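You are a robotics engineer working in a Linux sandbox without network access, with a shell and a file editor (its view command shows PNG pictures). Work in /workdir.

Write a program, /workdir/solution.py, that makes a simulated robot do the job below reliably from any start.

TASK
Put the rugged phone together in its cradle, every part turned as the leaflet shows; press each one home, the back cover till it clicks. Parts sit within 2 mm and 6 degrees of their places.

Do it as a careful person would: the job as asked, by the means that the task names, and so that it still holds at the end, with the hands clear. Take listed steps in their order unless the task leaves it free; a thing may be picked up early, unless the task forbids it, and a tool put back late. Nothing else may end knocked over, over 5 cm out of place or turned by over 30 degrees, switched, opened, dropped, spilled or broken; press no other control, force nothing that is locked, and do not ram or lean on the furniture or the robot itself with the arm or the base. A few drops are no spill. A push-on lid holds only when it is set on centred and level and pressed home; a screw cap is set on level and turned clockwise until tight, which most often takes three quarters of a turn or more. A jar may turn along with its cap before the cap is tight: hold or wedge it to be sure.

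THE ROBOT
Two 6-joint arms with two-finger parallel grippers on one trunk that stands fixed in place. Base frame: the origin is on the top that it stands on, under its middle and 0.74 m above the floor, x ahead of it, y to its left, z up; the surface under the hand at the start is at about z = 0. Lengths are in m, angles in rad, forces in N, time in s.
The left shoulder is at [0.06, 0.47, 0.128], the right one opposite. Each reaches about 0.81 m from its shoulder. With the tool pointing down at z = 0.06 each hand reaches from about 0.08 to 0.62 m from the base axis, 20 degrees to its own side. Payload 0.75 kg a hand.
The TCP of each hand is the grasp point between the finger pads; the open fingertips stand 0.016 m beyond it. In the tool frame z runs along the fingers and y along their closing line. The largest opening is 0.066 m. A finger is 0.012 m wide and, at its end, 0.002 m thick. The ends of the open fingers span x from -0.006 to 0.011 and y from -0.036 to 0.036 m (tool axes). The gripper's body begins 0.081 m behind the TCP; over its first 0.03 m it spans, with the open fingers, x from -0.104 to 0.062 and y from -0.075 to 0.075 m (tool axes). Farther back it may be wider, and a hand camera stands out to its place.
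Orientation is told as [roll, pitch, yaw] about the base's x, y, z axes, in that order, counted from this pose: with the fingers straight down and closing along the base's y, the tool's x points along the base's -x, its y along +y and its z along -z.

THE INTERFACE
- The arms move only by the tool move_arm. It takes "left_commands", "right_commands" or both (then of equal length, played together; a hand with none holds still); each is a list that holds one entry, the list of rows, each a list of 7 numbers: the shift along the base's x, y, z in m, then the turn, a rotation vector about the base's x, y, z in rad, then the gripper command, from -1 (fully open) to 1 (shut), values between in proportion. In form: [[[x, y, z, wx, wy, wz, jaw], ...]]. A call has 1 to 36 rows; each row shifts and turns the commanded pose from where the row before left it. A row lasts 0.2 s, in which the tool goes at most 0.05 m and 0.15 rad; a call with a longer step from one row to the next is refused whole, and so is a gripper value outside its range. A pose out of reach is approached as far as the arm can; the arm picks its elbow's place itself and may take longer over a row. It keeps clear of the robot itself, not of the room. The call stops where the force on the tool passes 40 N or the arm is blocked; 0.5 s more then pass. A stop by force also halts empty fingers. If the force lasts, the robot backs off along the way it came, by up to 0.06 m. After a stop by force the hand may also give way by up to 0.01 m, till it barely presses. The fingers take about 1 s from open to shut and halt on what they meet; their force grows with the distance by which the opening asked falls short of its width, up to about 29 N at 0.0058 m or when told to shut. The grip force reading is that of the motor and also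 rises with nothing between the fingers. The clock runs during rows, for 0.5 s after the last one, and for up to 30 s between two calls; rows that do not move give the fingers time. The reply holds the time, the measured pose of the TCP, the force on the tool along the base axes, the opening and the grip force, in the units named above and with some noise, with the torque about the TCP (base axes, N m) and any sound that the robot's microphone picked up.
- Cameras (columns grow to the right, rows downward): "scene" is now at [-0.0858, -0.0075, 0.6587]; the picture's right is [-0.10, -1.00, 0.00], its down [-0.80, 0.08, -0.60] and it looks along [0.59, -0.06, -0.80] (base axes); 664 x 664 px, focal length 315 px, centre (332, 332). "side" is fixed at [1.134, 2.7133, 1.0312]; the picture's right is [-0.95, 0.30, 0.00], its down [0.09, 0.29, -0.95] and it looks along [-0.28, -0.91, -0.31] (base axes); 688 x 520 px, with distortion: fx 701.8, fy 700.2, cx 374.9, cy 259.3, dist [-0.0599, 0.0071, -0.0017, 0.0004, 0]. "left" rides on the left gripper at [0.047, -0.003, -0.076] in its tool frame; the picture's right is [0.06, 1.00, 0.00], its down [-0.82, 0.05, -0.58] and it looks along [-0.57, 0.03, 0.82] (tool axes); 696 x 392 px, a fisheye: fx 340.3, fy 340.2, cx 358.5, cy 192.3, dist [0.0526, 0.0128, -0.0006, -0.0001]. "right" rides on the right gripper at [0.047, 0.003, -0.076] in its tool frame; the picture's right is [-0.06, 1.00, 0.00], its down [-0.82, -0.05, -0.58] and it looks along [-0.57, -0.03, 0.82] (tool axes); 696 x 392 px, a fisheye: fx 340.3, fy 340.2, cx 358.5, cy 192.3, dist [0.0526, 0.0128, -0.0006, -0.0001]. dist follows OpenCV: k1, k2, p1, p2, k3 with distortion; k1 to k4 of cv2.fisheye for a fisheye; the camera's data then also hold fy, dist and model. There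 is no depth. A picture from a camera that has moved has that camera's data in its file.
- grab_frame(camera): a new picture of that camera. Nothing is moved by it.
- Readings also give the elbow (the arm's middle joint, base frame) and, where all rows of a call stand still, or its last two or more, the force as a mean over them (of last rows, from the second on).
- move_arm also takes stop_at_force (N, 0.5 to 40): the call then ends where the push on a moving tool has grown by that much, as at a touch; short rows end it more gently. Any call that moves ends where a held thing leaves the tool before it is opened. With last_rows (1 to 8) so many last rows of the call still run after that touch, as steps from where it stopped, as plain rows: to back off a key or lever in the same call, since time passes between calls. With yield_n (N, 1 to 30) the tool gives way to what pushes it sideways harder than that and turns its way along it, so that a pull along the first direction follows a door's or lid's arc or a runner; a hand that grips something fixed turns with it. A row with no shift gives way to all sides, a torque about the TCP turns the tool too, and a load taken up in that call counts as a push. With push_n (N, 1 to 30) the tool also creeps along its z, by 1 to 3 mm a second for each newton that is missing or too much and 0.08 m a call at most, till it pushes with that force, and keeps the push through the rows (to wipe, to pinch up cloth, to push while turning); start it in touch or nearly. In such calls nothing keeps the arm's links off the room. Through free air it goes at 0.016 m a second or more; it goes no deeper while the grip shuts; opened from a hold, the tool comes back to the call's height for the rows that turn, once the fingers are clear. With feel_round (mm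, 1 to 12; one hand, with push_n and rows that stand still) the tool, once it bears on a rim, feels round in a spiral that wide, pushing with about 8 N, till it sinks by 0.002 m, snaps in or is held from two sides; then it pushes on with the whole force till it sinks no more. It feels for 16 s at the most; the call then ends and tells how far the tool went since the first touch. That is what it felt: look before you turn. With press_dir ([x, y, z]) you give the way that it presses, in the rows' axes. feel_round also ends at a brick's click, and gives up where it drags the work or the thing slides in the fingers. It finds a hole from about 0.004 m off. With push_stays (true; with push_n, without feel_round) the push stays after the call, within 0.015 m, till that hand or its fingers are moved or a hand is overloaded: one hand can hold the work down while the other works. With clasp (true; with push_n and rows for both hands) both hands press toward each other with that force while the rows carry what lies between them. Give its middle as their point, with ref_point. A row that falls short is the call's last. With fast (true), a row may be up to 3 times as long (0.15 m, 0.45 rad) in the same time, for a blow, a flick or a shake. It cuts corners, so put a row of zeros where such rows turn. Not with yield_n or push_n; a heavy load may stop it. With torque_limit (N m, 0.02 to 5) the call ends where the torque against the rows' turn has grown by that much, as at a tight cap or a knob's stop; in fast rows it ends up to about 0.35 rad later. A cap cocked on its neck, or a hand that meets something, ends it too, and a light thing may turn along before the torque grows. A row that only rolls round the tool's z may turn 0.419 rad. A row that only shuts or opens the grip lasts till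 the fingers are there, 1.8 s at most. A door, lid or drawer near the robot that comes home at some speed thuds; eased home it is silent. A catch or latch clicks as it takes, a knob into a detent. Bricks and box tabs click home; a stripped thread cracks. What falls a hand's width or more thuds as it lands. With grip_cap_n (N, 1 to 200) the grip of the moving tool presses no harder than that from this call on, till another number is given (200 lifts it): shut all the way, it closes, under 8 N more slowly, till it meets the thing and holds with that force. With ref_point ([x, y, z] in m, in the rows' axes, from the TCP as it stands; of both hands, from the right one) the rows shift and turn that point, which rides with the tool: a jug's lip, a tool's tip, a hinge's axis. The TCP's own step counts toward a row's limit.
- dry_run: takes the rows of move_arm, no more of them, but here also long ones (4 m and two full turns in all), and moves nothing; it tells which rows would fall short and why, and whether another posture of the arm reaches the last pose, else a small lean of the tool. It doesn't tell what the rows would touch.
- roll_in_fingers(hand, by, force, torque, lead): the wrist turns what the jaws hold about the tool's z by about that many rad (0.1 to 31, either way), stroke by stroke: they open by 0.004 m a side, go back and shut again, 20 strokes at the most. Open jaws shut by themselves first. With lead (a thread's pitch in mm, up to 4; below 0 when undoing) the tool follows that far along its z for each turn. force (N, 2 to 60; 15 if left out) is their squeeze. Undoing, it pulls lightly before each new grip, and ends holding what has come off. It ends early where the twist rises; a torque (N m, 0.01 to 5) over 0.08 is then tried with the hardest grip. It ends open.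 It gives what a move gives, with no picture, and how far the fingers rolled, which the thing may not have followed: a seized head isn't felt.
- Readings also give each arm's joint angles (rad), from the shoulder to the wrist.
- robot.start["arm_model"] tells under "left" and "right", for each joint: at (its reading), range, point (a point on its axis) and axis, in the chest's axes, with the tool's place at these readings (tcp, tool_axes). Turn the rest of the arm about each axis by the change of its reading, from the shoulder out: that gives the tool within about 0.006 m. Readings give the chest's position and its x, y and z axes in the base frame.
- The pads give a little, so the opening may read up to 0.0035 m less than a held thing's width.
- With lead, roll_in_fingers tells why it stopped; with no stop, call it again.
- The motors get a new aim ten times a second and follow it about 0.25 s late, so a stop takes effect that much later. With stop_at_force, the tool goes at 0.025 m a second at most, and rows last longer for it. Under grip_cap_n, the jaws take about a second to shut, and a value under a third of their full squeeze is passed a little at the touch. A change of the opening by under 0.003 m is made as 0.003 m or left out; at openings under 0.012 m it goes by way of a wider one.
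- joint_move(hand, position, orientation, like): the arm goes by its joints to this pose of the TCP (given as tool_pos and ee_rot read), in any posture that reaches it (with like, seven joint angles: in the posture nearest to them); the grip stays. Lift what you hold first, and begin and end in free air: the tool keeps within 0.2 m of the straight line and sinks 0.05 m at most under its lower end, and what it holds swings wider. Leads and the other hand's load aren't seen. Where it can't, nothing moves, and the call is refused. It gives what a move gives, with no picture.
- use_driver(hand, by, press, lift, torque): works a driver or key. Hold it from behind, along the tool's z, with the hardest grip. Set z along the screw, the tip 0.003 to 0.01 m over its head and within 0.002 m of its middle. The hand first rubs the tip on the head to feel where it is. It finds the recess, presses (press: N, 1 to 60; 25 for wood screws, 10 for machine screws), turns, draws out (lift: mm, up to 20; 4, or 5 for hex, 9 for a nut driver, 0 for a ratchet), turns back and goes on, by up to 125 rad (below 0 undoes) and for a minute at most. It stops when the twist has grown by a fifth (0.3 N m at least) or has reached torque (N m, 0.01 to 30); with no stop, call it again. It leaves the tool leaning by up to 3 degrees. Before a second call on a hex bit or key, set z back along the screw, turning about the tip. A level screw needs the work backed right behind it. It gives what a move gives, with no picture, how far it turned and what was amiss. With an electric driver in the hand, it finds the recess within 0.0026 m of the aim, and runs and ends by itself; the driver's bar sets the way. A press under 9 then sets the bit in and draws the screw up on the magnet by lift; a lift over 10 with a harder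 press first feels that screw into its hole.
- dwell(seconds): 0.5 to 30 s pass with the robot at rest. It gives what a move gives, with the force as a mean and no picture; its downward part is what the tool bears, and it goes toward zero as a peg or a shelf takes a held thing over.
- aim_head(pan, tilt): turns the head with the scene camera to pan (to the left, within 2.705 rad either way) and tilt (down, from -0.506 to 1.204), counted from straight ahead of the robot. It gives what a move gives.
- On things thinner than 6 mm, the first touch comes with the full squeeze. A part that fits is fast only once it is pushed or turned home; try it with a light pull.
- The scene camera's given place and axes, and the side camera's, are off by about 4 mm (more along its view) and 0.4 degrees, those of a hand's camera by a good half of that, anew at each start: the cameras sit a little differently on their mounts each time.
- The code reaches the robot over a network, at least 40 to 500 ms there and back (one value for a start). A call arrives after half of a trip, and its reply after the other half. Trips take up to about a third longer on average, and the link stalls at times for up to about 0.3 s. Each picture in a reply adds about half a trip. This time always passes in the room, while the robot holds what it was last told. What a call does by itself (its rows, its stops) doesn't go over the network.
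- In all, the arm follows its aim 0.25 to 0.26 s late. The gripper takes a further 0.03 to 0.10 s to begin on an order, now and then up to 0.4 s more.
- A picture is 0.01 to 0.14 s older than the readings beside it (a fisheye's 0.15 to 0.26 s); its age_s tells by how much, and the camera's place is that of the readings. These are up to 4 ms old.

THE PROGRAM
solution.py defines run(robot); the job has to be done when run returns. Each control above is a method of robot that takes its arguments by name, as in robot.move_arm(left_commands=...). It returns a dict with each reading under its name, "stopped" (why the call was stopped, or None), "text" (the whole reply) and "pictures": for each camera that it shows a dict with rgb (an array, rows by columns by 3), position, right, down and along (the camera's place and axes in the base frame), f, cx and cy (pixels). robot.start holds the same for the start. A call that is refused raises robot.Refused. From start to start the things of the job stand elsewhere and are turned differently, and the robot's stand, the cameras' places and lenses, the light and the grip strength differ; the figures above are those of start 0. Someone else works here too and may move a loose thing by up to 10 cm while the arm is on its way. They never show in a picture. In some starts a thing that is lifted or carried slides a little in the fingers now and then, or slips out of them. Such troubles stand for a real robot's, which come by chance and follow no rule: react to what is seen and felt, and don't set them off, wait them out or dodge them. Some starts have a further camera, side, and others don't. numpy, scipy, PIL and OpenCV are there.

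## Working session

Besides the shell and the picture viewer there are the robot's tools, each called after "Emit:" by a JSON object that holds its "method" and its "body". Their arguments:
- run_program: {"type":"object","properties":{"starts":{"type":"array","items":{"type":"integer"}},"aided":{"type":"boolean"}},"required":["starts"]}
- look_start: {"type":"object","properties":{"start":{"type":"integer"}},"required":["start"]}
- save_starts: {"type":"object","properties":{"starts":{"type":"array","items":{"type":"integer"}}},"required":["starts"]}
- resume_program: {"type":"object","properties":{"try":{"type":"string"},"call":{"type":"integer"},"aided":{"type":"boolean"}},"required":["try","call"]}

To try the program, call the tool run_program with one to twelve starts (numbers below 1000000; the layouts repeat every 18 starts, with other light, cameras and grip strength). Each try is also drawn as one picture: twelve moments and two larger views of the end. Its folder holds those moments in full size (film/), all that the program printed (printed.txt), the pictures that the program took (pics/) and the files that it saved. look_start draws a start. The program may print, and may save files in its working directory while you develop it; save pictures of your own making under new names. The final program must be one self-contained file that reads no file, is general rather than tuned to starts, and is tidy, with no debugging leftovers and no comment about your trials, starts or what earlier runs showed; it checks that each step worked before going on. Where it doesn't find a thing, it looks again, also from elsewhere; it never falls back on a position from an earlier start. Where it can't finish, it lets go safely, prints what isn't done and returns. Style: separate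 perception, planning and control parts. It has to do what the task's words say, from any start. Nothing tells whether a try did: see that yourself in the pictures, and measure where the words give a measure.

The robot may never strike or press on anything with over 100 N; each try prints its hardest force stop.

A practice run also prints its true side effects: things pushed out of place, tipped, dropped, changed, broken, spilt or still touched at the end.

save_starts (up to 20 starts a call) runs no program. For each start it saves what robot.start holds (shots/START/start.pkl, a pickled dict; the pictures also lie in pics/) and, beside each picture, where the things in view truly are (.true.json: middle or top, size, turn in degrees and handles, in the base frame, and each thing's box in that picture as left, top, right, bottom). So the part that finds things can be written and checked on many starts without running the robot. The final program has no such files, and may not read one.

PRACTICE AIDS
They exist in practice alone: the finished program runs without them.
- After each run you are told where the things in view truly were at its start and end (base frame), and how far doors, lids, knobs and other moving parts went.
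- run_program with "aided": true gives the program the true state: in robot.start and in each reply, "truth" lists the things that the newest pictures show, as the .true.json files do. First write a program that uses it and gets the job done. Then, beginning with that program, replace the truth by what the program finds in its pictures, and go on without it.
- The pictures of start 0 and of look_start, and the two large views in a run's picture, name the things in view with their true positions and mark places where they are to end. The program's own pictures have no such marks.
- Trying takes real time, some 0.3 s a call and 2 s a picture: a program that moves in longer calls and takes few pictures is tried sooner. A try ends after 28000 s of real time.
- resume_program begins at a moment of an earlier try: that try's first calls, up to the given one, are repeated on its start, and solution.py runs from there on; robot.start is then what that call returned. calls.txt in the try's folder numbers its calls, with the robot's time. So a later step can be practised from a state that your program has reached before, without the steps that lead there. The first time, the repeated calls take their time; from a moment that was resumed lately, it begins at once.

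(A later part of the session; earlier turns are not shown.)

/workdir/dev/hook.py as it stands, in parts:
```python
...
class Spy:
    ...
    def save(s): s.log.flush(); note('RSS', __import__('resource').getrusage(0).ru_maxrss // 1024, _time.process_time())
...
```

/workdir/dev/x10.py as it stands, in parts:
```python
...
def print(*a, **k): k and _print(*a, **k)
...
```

View /tmp/m300.png

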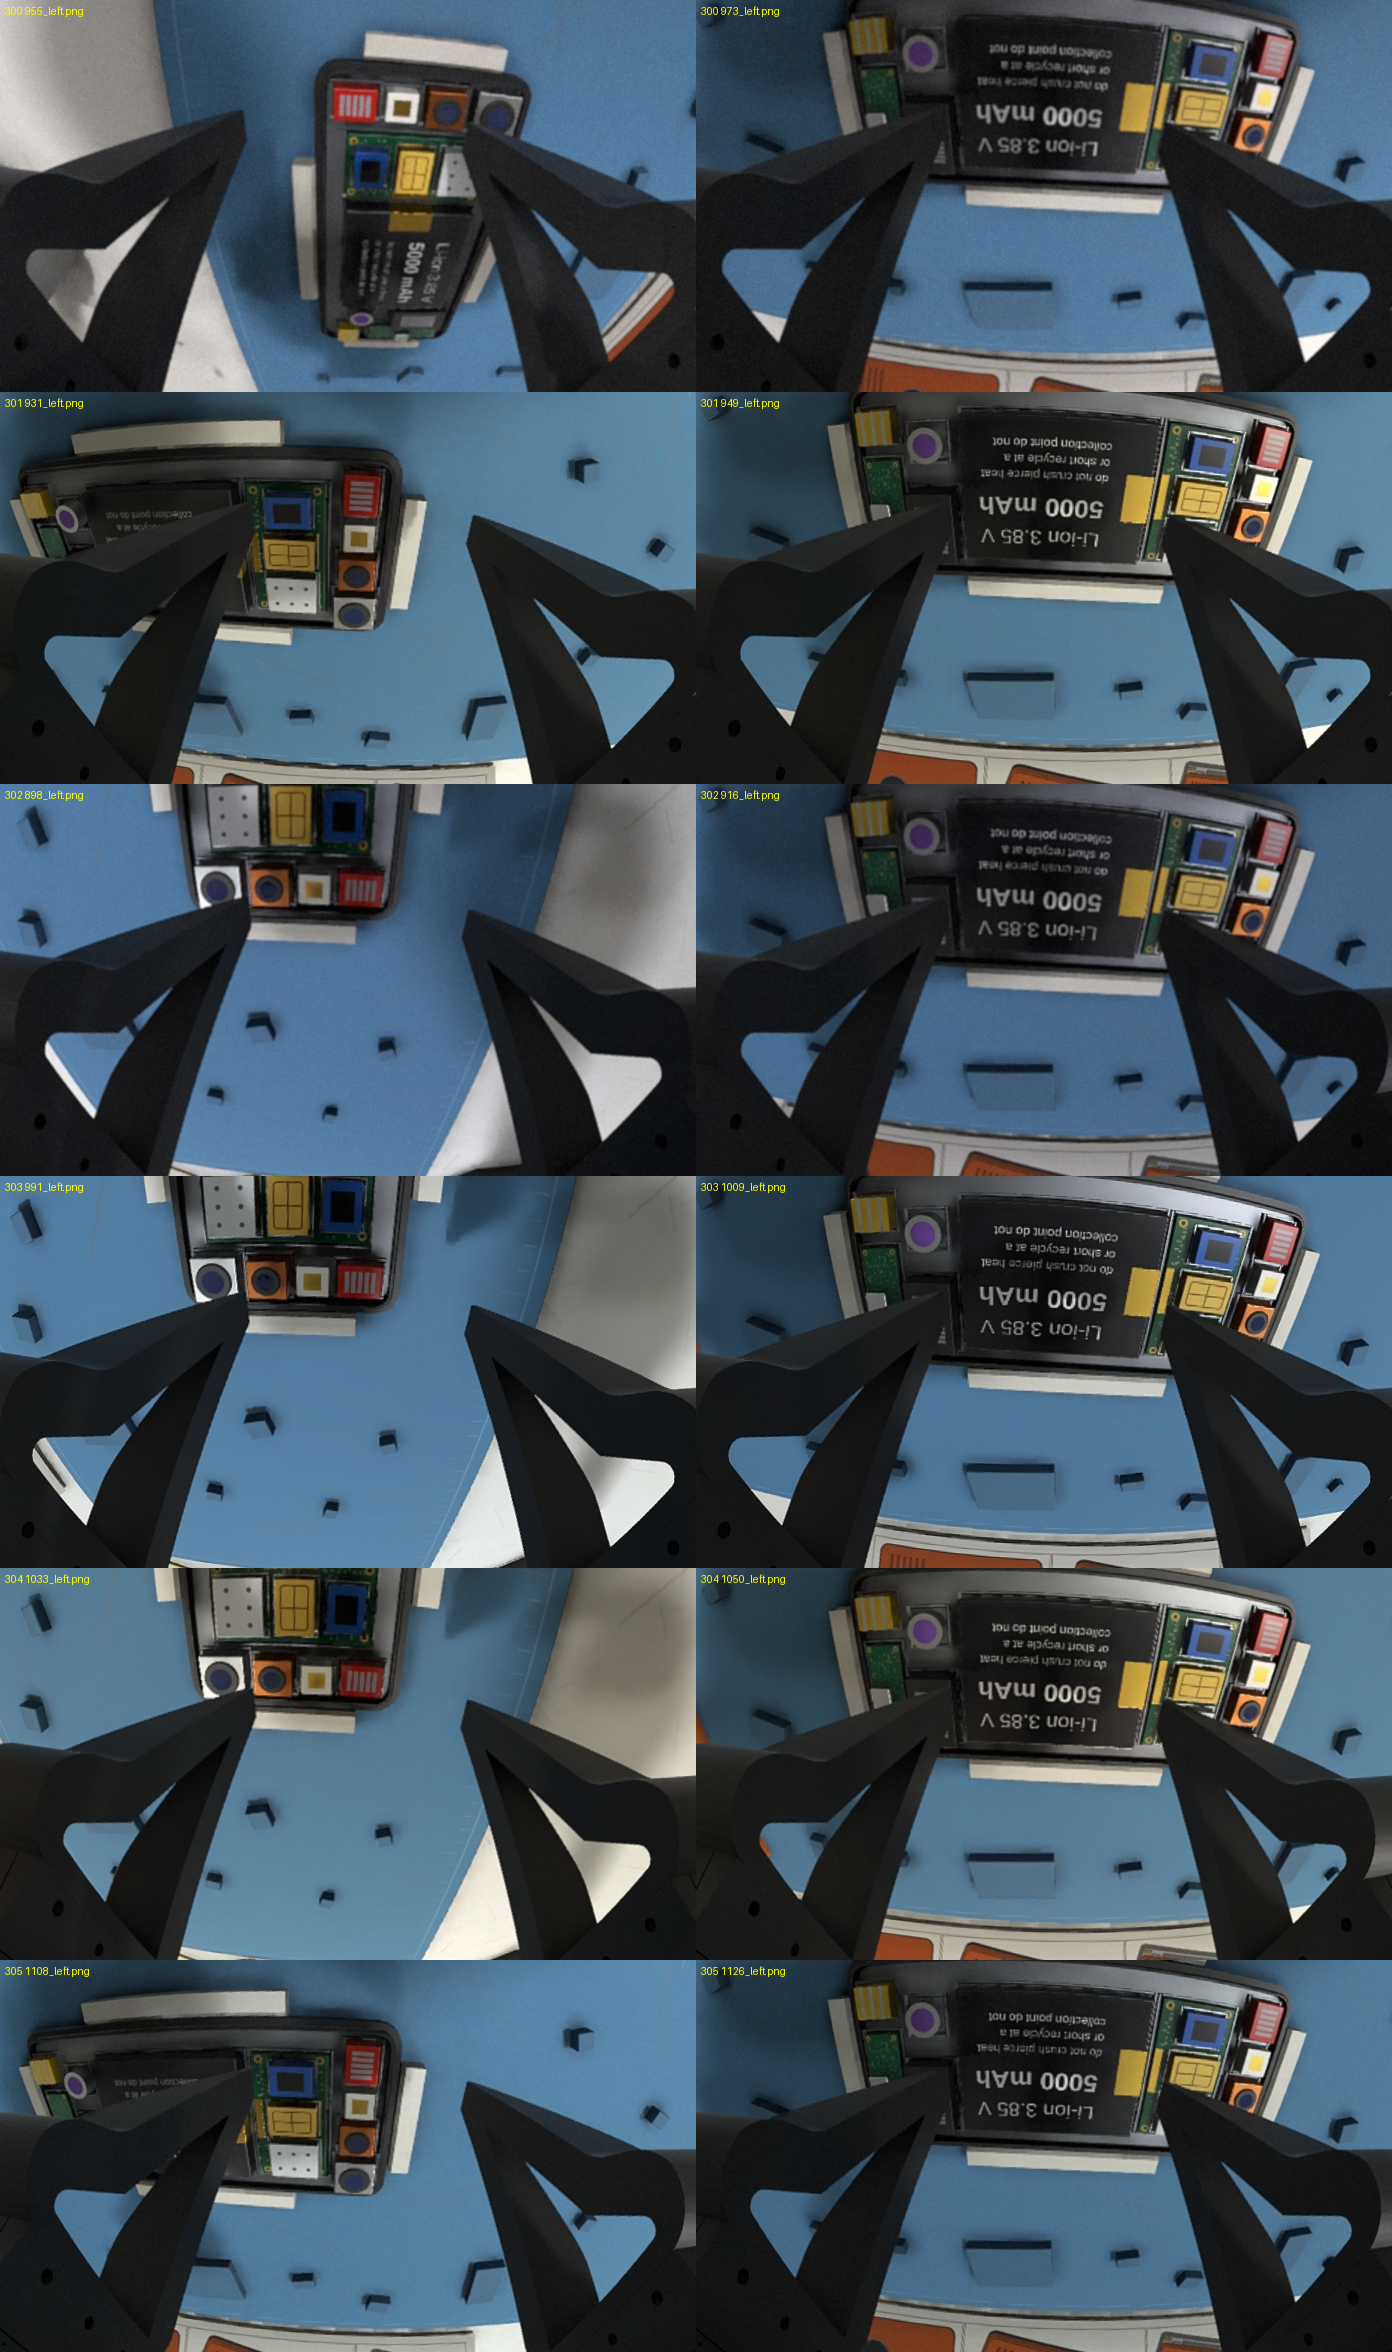

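Emit:
{"method": "run_program", "body": {"starts": [306,307,308,309,310,311]}}

```text
start 306: the program ran to its end; ended at 1659 s after 1058 calls; force stops 0; side effects: none; picture: runs/046_start306/film.png
truly, at the start (base frame, m): phone main board middle [0.43, 0.185, 0.02], turned -82.0 degrees; earpiece middle [0.295, 0.245, 0.021], turned -15.0 degrees; earphone socket middle [0.27, -0.14, 0.021], turned -76.0 degrees; loudspeaker middle [0.34, -0.13, 0.021], turned -20.0 degrees; coin motor middle [0.43, -0.075, 0.021], turned -90.0 degrees; rugged battery middle [0.44, -0.005, 0.021], turned -85.0 degrees; shield can middle [0.455, 0.115, 0.02], turned -100.0 degrees; card reader middle [0.43, 0.065, 0.02], turned -78.0 degrees; storage module middle [0.45, 0.245, 0.02], turned -10.0 degrees; main camera middle [0.33, 0.17, 0.022], turned -75.0 degrees; wide camera middle [0.37, 0.235, 0.022], turned -102.0 degrees; front camera middle [0.265, 0.18, 0.021], turned -70.0 degrees; charging board middle [0.435, -0.135, 0.021], turned -100.0 degrees; back cover middle [0.332, -0.258, 0.02], turned -179.0 degrees; phone frame middle [0.31, 0.02, 0.014], turned -90.0 degrees; phone work board middle [0.355, 0.02, 0.009], turned -90.0 degrees
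truly, at the end (base frame, m): phone main board middle [0.31, 0.064, 0.017], turned -90.0 degrees; earpiece middle [0.284, 0.091, 0.018], turned -90.0 degrees; earphone socket middle [0.286, -0.054, 0.018], turned -90.0 degrees; loudspeaker middle [0.326, -0.035, 0.018], turned -90.0 degrees; coin motor middle [0.293, -0.035, 0.018], turned -90.0 degrees; rugged battery middle [0.31, 0.012, 0.018], turned -90.0 degrees; shield can middle [0.327, 0.066, 0.021], turned -90.0 degrees; card reader middle [0.308, 0.066, 0.021], turned -90.0 degrees; storage module middle [0.291, 0.066, 0.021], turned -90.0 degrees; wide camera middle [0.316, 0.091, 0.019], turned -90.0 degrees; front camera middle [0.3, 0.091, 0.018], turned -90.0 degrees; charging board middle [0.32, -0.054, 0.018], turned -89.0 degrees; back cover middle [0.31, 0.019, 0.026], turned -90.0 degrees; yellow small plug middle [0.256, 0.401, 0.009], turned 90.0 degrees; blue flat plug middle [0.264, 0.439, 0.009], turned 90.0 degrees; yellow lead middle [0.397, 0.401, 0.007]
The phone is together: every part is home and the back cover has clicked.

start 307: the program ran to its end; ended at 1358 s after 941 calls; force stops 0; side effects: none; picture: runs/046_start307/film.png
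truly, at the start (base frame, m): phone main board middle [0.38, 0.185, 0.02], turned -82.0 degrees; earpiece middle [0.245, 0.245, 0.021], turned -15.0 degrees; earphone socket middle [0.22, -0.14, 0.021], turned -76.0 degrees; loudspeaker middle [0.29, -0.13, 0.021], turned -20.0 degrees; coin motor middle [0.38, -0.075, 0.021], turned -90.0 degrees; rugged battery middle [0.39, -0.005, 0.021], turned -85.0 degrees; shield can middle [0.405, 0.115, 0.02], turned -100.0 degrees; card reader middle [0.38, 0.065, 0.02], turned -78.0 degrees; storage module middle [0.4, 0.245, 0.02], turned -10.0 degrees; main camera middle [0.28, 0.17, 0.022], turned -75.0 degrees; wide camera middle [0.32, 0.235, 0.022], turned -102.0 degrees; front camera middle [0.215, 0.18, 0.021], turned -70.0 degrees; charging board middle [0.385, -0.135, 0.021], turned -100.0 degrees; back cover middle [0.205, -0.264, 0.02], turned -130.0 degrees; phone work board middle [0.305, 0.02, 0.009], turned -90.0 degrees; phone frame middle [0.26, 0.02, 0.014], turned -90.0 degrees
truly, at the end (base frame, m): phone main board middle [0.26, 0.065, 0.017], turned -90.0 degrees; earpiece middle [0.234, 0.092, 0.018], turned -90.0 degrees; earphone socket middle [0.237, -0.053, 0.018], turned -90.0 degrees; loudspeaker middle [0.277, -0.034, 0.018], turned -89.0 degrees; coin motor middle [0.244, -0.034, 0.018], turned -90.0 degrees; rugged battery middle [0.26, 0.013, 0.018], turned -90.0 degrees; shield can middle [0.277, 0.067, 0.021], turned -90.0 degrees; card reader middle [0.258, 0.067, 0.021], turned -89.0 degrees; storage module middle [0.241, 0.066, 0.021], turned -90.0 degrees; main camera middle [0.285, 0.093, 0.019], turned -89.0 degrees; wide camera middle [0.266, 0.092, 0.019], turned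 -90.0 degrees; front camera middle [0.25, 0.092, 0.018], turned -90.0 degrees; charging board middle [0.271, -0.053, 0.018], turned -90.0 degrees; back cover middle [0.26, 0.02, 0.026], turned -89.0 degrees; yellow small plug middle [0.206, 0.401, 0.009], turned 90.0 degrees; blue flat plug middle [0.213, 0.439, 0.009], turned 90.0 degrees
The phone is together: every part is home and the back cover has clicked.

start 308: the program ran to its end; ended at 1622 s after 1081 calls; force stops 0; side effects: none; picture: runs/046_start308/film.png
truly, at the start (base frame, m): phone main board middle [0.38, 0.185, 0.02], turned -82.0 degrees; earpiece middle [0.245, 0.245, 0.021], turned -15.0 degrees; earphone socket middle [0.22, -0.14, 0.021], turned -76.0 degrees; loudspeaker middle [0.29, -0.13, 0.021], turned -20.0 degrees; coin motor middle [0.38, -0.075, 0.021], turned -90.0 degrees; rugged battery middle [0.39, -0.005, 0.021], turned -85.0 degrees; shield can middle [0.405, 0.115, 0.02], turned -100.0 degrees; card reader middle [0.38, 0.065, 0.02], turned -78.0 degrees; storage module middle [0.4, 0.245, 0.02], turned -10.0 degrees; main camera middle [0.28, 0.17, 0.022], turned -75.0 degrees; wide camera middle [0.32, 0.235, 0.022], turned -102.0 degrees; front camera middle [0.215, 0.18, 0.021], turned -70.0 degrees; charging board middle [0.385, -0.135, 0.021], turned -100.0 degrees; back cover middle [0.292, -0.259, 0.02], turned 38.0 degrees; phone work board middle [0.305, 0.02, 0.009], turned -90.0 degrees; phone frame middle [0.26, 0.02, 0.014], turned -90.0 degrees
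truly, at the end (base frame, m): phone main board middle [0.26, 0.065, 0.017], turned -90.0 degrees; earpiece middle [0.234, 0.092, 0.018], turned -90.0 degrees; earphone socket middle [0.235, -0.053, 0.018], turned -91.0 degrees; loudspeaker middle [0.276, -0.035, 0.018], turned -91.0 degrees; coin motor middle [0.243, -0.034, 0.018], turned -91.0 degrees; rugged battery middle [0.259, 0.012, 0.018], turned -91.0 degrees; shield can middle [0.277, 0.067, 0.021], turned -91.0 degrees; card reader middle [0.258, 0.067, 0.021], turned -90.0 degrees; storage module middle [0.241, 0.067, 0.021], turned -90.0 degrees; wide camera middle [0.267, 0.092, 0.019], turned -91.0 degrees; front camera middle [0.251, 0.092, 0.018], turned -91.0 degrees; charging board middle [0.269, -0.054, 0.018], turned -91.0 degrees; back cover middle [0.26, 0.02, 0.026], turned -90.0 degrees; yellow small plug middle [0.206, 0.401, 0.009], turned 90.0 degrees; blue flat plug middle [0.213, 0.439, 0.009], turned 90.0 degrees; yellow lead middle [0.347, 0.401, 0.007]
Setback with the charging board: the right arm was stopped: stopped in row 3 (right hand): the held thing left the tool; the commanded pose is now the measured one.
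The phone is together: every part is home and the back cover has clicked.

start 309: the program ran to its end; ended at 1558 s after 1083 calls; force stops 0; side effects: none; picture: runs/046_start309/film.png
truly, at the start (base frame, m): phone main board middle [0.43, 0.135, 0.02], turned -82.0 degrees; earpiece middle [0.295, 0.195, 0.021], turned -15.0 degrees; earphone socket middle [0.27, -0.19, 0.021], turned -76.0 degrees; loudspeaker middle [0.34, -0.18, 0.021], turned -20.0 degrees; coin motor middle [0.43, -0.125, 0.021], turned -90.0 degrees; rugged battery middle [0.44, -0.055, 0.021], turned -85.0 degrees; shield can middle [0.455, 0.065, 0.02], turned -100.0 degrees; card reader middle [0.43, 0.015, 0.02], turned -78.0 degrees; storage module middle [0.45, 0.195, 0.02], turned -10.0 degrees; main camera middle [0.33, 0.12, 0.022], turned -75.0 degrees; wide camera middle [0.37, 0.185, 0.022], turned -102.0 degrees; front camera middle [0.265, 0.13, 0.021], turned -70.0 degrees; charging board middle [0.435, -0.185, 0.021], turned -100.0 degrees; back cover middle [0.301, -0.31, 0.02], turned 85.0 degrees; phone frame middle [0.31, -0.03, 0.014], turned -90.0 degrees; phone work board middle [0.355, -0.03, 0.009], turned -90.0 degrees
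truly, at the end (base frame, m): phone main board middle [0.309, 0.015, 0.017], turned -90.0 degrees; earpiece middle [0.283, 0.043, 0.018], turned -90.0 degrees; earphone socket middle [0.286, -0.103, 0.018], turned -90.0 degrees; loudspeaker middle [0.326, -0.084, 0.018], turned -90.0 degrees; coin motor middle [0.294, -0.084, 0.018], turned -90.0 degrees; rugged battery middle [0.31, -0.037, 0.018], turned -90.0 degrees; shield can middle [0.326, 0.017, 0.021], turned -89.0 degrees; card reader middle [0.307, 0.017, 0.021], turned -90.0 degrees; storage module middle [0.29, 0.017, 0.021], turned -89.0 degrees; main camera middle [0.334, 0.043, 0.019], turned -90.0 degrees; wide camera middle [0.315, 0.043, 0.019], turned -89.0 degrees; front camera middle [0.299, 0.042, 0.018], turned -90.0 degrees; charging board middle [0.32, -0.103, 0.018], turned -90.0 degrees; back cover middle [0.31, -0.029, 0.026], turned -90.0 degrees; yellow small plug middle [0.256, 0.351, 0.009], turned 90.0 degrees; blue flat plug middle [0.263, 0.389, 0.009], turned 90.0 degrees
Setback with the card reader: the fingers did not get to it.
The phone is together: every part is home and the back cover has clicked.

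start 310: the program ran to its end; ended at 1753 s after 915 calls; force stops 0; side effects: none; picture: runs/046_start310/film.png
truly, at the start (base frame, m): phone main board middle [0.38, 0.185, 0.02], turned -82.0 degrees; earpiece middle [0.245, 0.245, 0.021], turned -15.0 degrees; earphone socket middle [0.22, -0.14, 0.021], turned -76.0 degrees; loudspeaker middle [0.29, -0.13, 0.021], turned -20.0 degrees; coin motor middle [0.38, -0.075, 0.021], turned -90.0 degrees; rugged battery middle [0.39, -0.005, 0.021], turned -85.0 degrees; shield can middle [0.405, 0.115, 0.02], turned -100.0 degrees; card reader middle [0.38, 0.065, 0.02], turned -78.0 degrees; storage module middle [0.4, 0.245, 0.02], turned -10.0 degrees; main camera middle [0.28, 0.17, 0.022], turned -75.0 degrees; wide camera middle [0.32, 0.235, 0.022], turned -102.0 degrees; front camera middle [0.215, 0.18, 0.021], turned -70.0 degrees; charging board middle [0.385, -0.135, 0.021], turned -100.0 degrees; back cover middle [0.32, -0.235, 0.02], turned 0.0 degrees; phone work board middle [0.305, 0.02, 0.009], turned -90.0 degrees; phone frame middle [0.26, 0.02, 0.014], turned -90.0 degrees
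truly, at the end (base frame, m): phone main board middle [0.259, 0.065, 0.017], turned -90.0 degrees; earpiece middle [0.233, 0.092, 0.018], turned -90.0 degrees; earphone socket middle [0.236, -0.053, 0.018], turned -90.0 degrees; loudspeaker middle [0.276, -0.034, 0.018], turned -90.0 degrees; coin motor middle [0.243, -0.034, 0.018], turned -90.0 degrees; rugged battery middle [0.259, 0.013, 0.018], turned -90.0 degrees; shield can middle [0.276, 0.067, 0.021], turned -90.0 degrees; card reader middle [0.257, 0.067, 0.021], turned -90.0 degrees; storage module middle [0.24, 0.067, 0.021], turned -90.0 degrees; main camera middle [0.284, 0.093, 0.019], turned -91.0 degrees; wide camera middle [0.265, 0.093, 0.019], turned -90.0 degrees; front camera middle [0.249, 0.093, 0.018], turned -90.0 degrees; charging board middle [0.269, -0.053, 0.018], turned -90.0 degrees; back cover middle [0.259, 0.021, 0.026], turned -90.0 degrees; yellow small plug middle [0.206, 0.401, 0.009], turned 90.0 degrees; blue flat plug middle [0.214, 0.439, 0.009], turned 90.0 degrees
The phone is together: every part is home and the back cover has clicked.

start 311: the program ran to its end; ended at 1376 s after 909 calls; force stops 0; side effects: none; picture: runs/046_start311/film.png
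truly, at the start (base frame, m): phone main board middle [0.38, 0.185, 0.02], turned -82.0 degrees; earpiece middle [0.245, 0.245, 0.021], turned -15.0 degrees; earphone socket middle [0.22, -0.14, 0.021], turned -76.0 degrees; loudspeaker middle [0.29, -0.13, 0.021], turned -20.0 degrees; coin motor middle [0.38, -0.075, 0.021], turned -90.0 degrees; rugged battery middle [0.39, -0.005, 0.021], turned -85.0 degrees; shield can middle [0.405, 0.115, 0.02], turned -100.0 degrees; card reader middle [0.38, 0.065, 0.02], turned -78.0 degrees; storage module middle [0.4, 0.245, 0.02], turned -10.0 degrees; main camera middle [0.28, 0.17, 0.022], turned -75.0 degrees; wide camera middle [0.32, 0.235, 0.022], turned -102.0 degrees; front camera middle [0.215, 0.18, 0.021], turned -70.0 degrees; charging board middle [0.385, -0.135, 0.021], turned -100.0 degrees; back cover middle [0.309, -0.273, 0.02], turned 168.0 degrees; phone work board middle [0.305, 0.02, 0.009], turned -90.0 degrees; phone frame middle [0.26, 0.02, 0.014], turned -90.0 degrees
truly, at the end (base frame, m): phone main board middle [0.26, 0.064, 0.017], turned -90.0 degrees; earpiece middle [0.234, 0.091, 0.018], turned -90.0 degrees; earphone socket middle [0.237, -0.054, 0.018], turned -90.0 degrees; loudspeaker middle [0.276, -0.035, 0.018], turned -90.0 degrees; coin motor middle [0.244, -0.035, 0.018], turned -90.0 degrees; rugged battery middle [0.261, 0.012, 0.018], turned -90.0 degrees; shield can middle [0.277, 0.066, 0.021], turned -90.0 degrees; card reader middle [0.258, 0.066, 0.021], turned -90.0 degrees; storage module middle [0.241, 0.066, 0.021], turned -90.0 degrees; main camera middle [0.285, 0.092, 0.019], turned -91.0 degrees; wide camera middle [0.266, 0.092, 0.019], turned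 -90.0 degrees; front camera middle [0.25, 0.092, 0.018], turned -90.0 degrees; charging board middle [0.271, -0.054, 0.018], turned -91.0 degrees; back cover middle [0.26, 0.02, 0.026], turned -90.0 degrees; yellow small plug middle [0.206, 0.401, 0.009], turned 90.0 degrees; blue flat plug middle [0.213, 0.439, 0.009], turned 90.0 degrees
The phone is together: every part is home and the back cover has clicked.
```

```bash
cd /workdir && python3 - <<'E'
import glob,os,re
from PIL import Image, ImageDraw
ims=[]
for s in range(306,312):
    fs=sorted(glob.glob(f'runs/046_start{s}/pics/*_left.png'),key=lambda f:int(os.path.basename(f).split('_')[0]))
    print(s,[os.path.basename(f) for f in fs[-6:]], os.listdir(f'runs/046_start{s}/film')[:20])
    for f in fs[-2:]:
        im=Image.open(f).convert('RGB'); d=ImageDraw.Draw(im); d.text((5,5),f'{s} {os.path.basename(f)}',fill=(255,255,0)); ims.append(im)
W,H=ims[0].size
m=Image.new('RGB',(W*2,H*6))
for i,im in enumerate(ims): m.paste(im,((i%2)*W,(i//2)*H))
m.save('/tmp/m306.png')
E
cat dev/ends.py | head -40
```

```text
306 ['597_left.png', '608_left.png', '617_left.png', '1045_left.png', '1047_left.png', '1065_left.png'] ['09_1155s.png', '07_760s.png', '10_1350s.png', '11_1659s.png', '08_939s.png', '00_0s.png', '06_555s.png', '02_82s.png', '05_406s.png', '03_170s.png', '01_40s.png', '04_264s.png']
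307 ['501_left.png', '512_left.png', '515_left.png', '911_left.png', '913_left.png', '931_left.png'] ['04_218s.png', '07_719s.png', '09_984s.png', '11_1358s.png', '08_843s.png', '05_337s.png', '03_152s.png', '00_0s.png', '10_1217s.png', '02_81s.png', '01_33s.png', '06_470s.png']
308 ['556_left.png', '566_left.png', '570_left.png', '1050_left.png', '1052_left.png', '1070_left.png'] ['01_46s.png', '04_243s.png', '08_934s.png', '09_1155s.png', '06_540s.png', '10_1360s.png', '00_0s.png', '11_1622s.png', '02_81s.png', '07_789s.png', '03_170s.png', '05_392s.png']
309 ['730_left.png', '738_left.png', '747_left.png', '751_left.png', '1078_left.png', '1080_left.png'] ['10_1284s.png', '07_758s.png', '01_46s.png', '08_886s.png', '09_1094s.png', '05_373s.png', '00_0s.png', '06_520s.png', '11_1558s.png', '02_82s.png', '04_238s.png', '03_170s.png']
310 ['535_left.png', '543_left.png', '546_left.png', '896_left.png', '898_left.png', '916_left.png'] ['05_404s.png', '11_1753s.png', '01_47s.png', '06_616s.png', '07_808s.png', '09_1230s.png', '02_91s.png', '03_184s.png', '00_0s.png', '10_1438s.png', '08_998s.png', '04_292s.png']
311 ['481_left.png', '492_left.png', '503_left.png', '897_left.png', '899_left.png', '917_left.png'] ['10_1220s.png', '03_149s.png', '02_80s.png', '00_0s.png', '01_29s.png', '08_836s.png', '04_231s.png', '06_495s.png', '09_991s.png', '05_318s.png', '07_678s.png', '11_1376s.png']
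"""final true misses of each part relative to the frame, from the logs of aided runs"""
exec(open('/workdir/dev/lib.py').read())
for run in sorted(glob.glob('/workdir/runs/%s*'%sys.argv[1])):
    T={}; f=open(run+'/log.pkl','rb')
    while True:
        try: name,kw,rep=pickle.load(f)
        except Exception: break
        for t in rep.get('truth') or []: T[NAMES.get(t['name'],t['name'])]=t
    P=truth_of(T.values()); w=[0,0,0]
    for p in PARTS:
        d=P[p.name][:3,3]-p.seat; y=abs(np.degrees(wrapped(yaw_of(P[p.name]),2*np.pi/p.symmetry))) if p.symmetry else 0
        w=np.maximum(w,[np.hypot(*d[:2]),abs(d[2]),max(y,T[p.name]['tilt'])])
    print(run[14:],'worst lateral, z, angle',w)
```

View /tmp/m306.png

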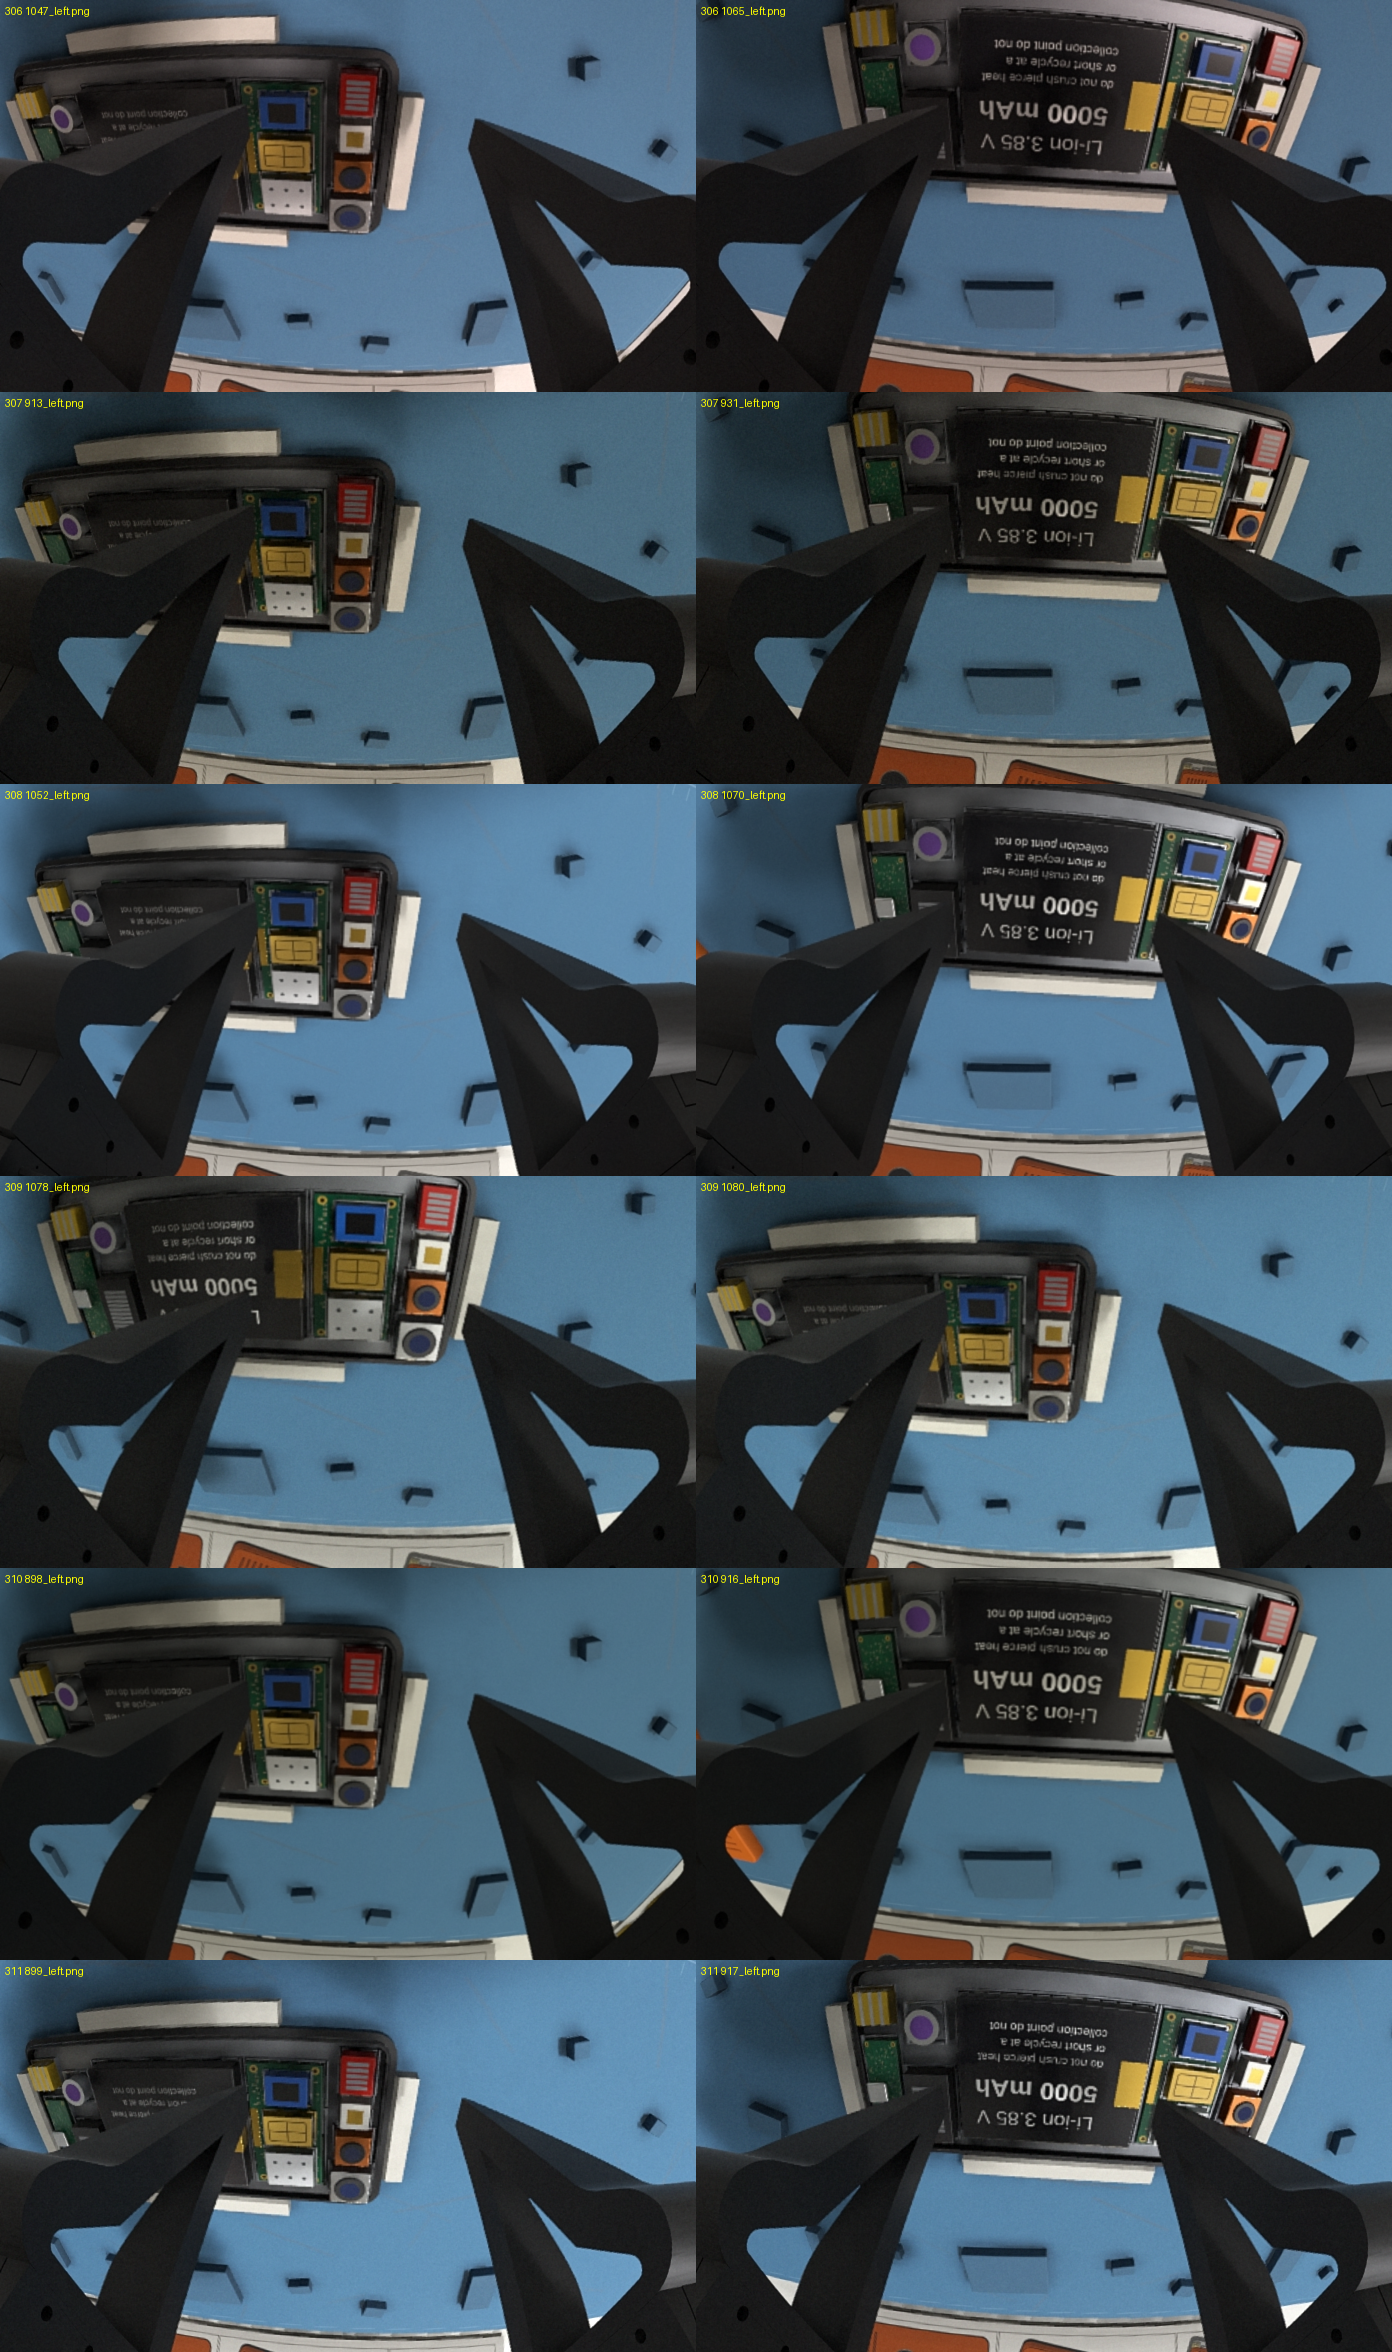

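View /workdir/runs/046_start308/film.png

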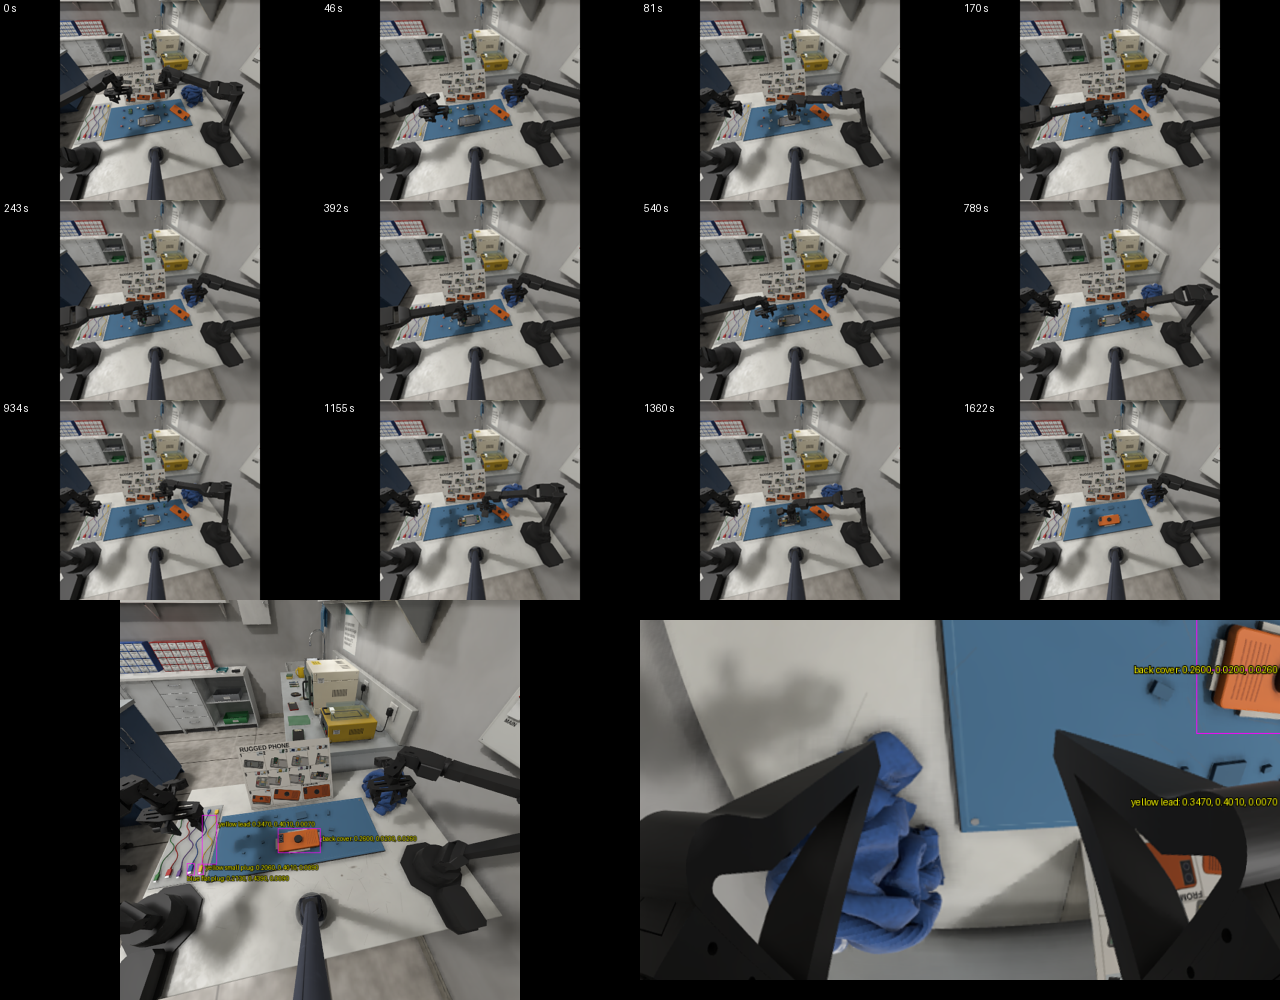

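```bash
cd /workdir && md5sum solution.py runs/045_start30*/solution.py runs/046_start3*/solution.py | awk '{print $1}' | sort | uniq -c; python3 -m py_compile solution.py && echo compiles; wc -l solution.py; grep -nE "open\(|np\.load|pickle|imread|imwrite|\.save\(|truth|TODO|debug|start [0-9]" solution.py; grep -nE "^(import|from) " solution.py; grep -n "print(" solution.py; for d in runs/045_* runs/046_*; do echo "== $d"; cat $d/printed.txt; done
```

```text
     13 d4acaa244d116b6d9029974816ee92e8
compiles
2054 solution.py
6:from collections import Counter
7:from copy import copy
8:from dataclasses import dataclass, replace
9:from functools import lru_cache, partial
10:from itertools import product
12:import cv2
13:import numpy as np
14:from scipy.ndimage import gaussian_filter1d
15:from scipy.spatial.distance import cdist
16:from scipy.spatial.transform import Rotation
2001:            print(f"The {part.name} needs seeing to: {setback}.")
2023:                print(f"Setback with the {part.name}: {setback}.")
2039:                print(f"Setback in clearing the hands: {setback}.")
2050:        print("The phone is together: every part is home and the back cover has clicked.")
2052:        print(f"Stopping because {reason}. Not put in: {', '.join(part.name for part in to_do)}.")
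== runs/045_start300
The phone is together: every part is home and the back cover has clicked.
== runs/045_start301
Setback with the charging board: the right arm was stopped: stopped in row 8 (right hand): the held thing left the tool; the commanded pose is now the measured one.
The phone is together: every part is home and the back cover has clicked.
== runs/045_start302
The phone is together: every part is home and the back cover has clicked.
== runs/045_start303
The phone is together: every part is home and the back cover has clicked.
== runs/045_start304
The phone is together: every part is home and the back cover has clicked.
== runs/045_start305
Setback with the main board: the left arm was stopped: stopped in row 7 (left hand): the held thing left the tool; the commanded pose is now the measured one.
Setback with the back cover: it does not show where it was.
The phone is together: every part is home and the back cover has clicked.
== runs/046_start306
The phone is together: every part is home and the back cover has clicked.
== runs/046_start307
The phone is together: every part is home and the back cover has clicked.
== runs/046_start308
Setback with the charging board: the right arm was stopped: stopped in row 3 (right hand): the held thing left the tool; the commanded pose is now the measured one.
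The phone is together: every part is home and the back cover has clicked.
== runs/046_start309
Setback with the card reader: the fingers did not get to it.
The phone is together: every part is home and the back cover has clicked.
== runs/046_start310
The phone is together: every part is home and the back cover has clicked.
== runs/046_start311
The phone is together: every part is home and the back cover has clicked.
```

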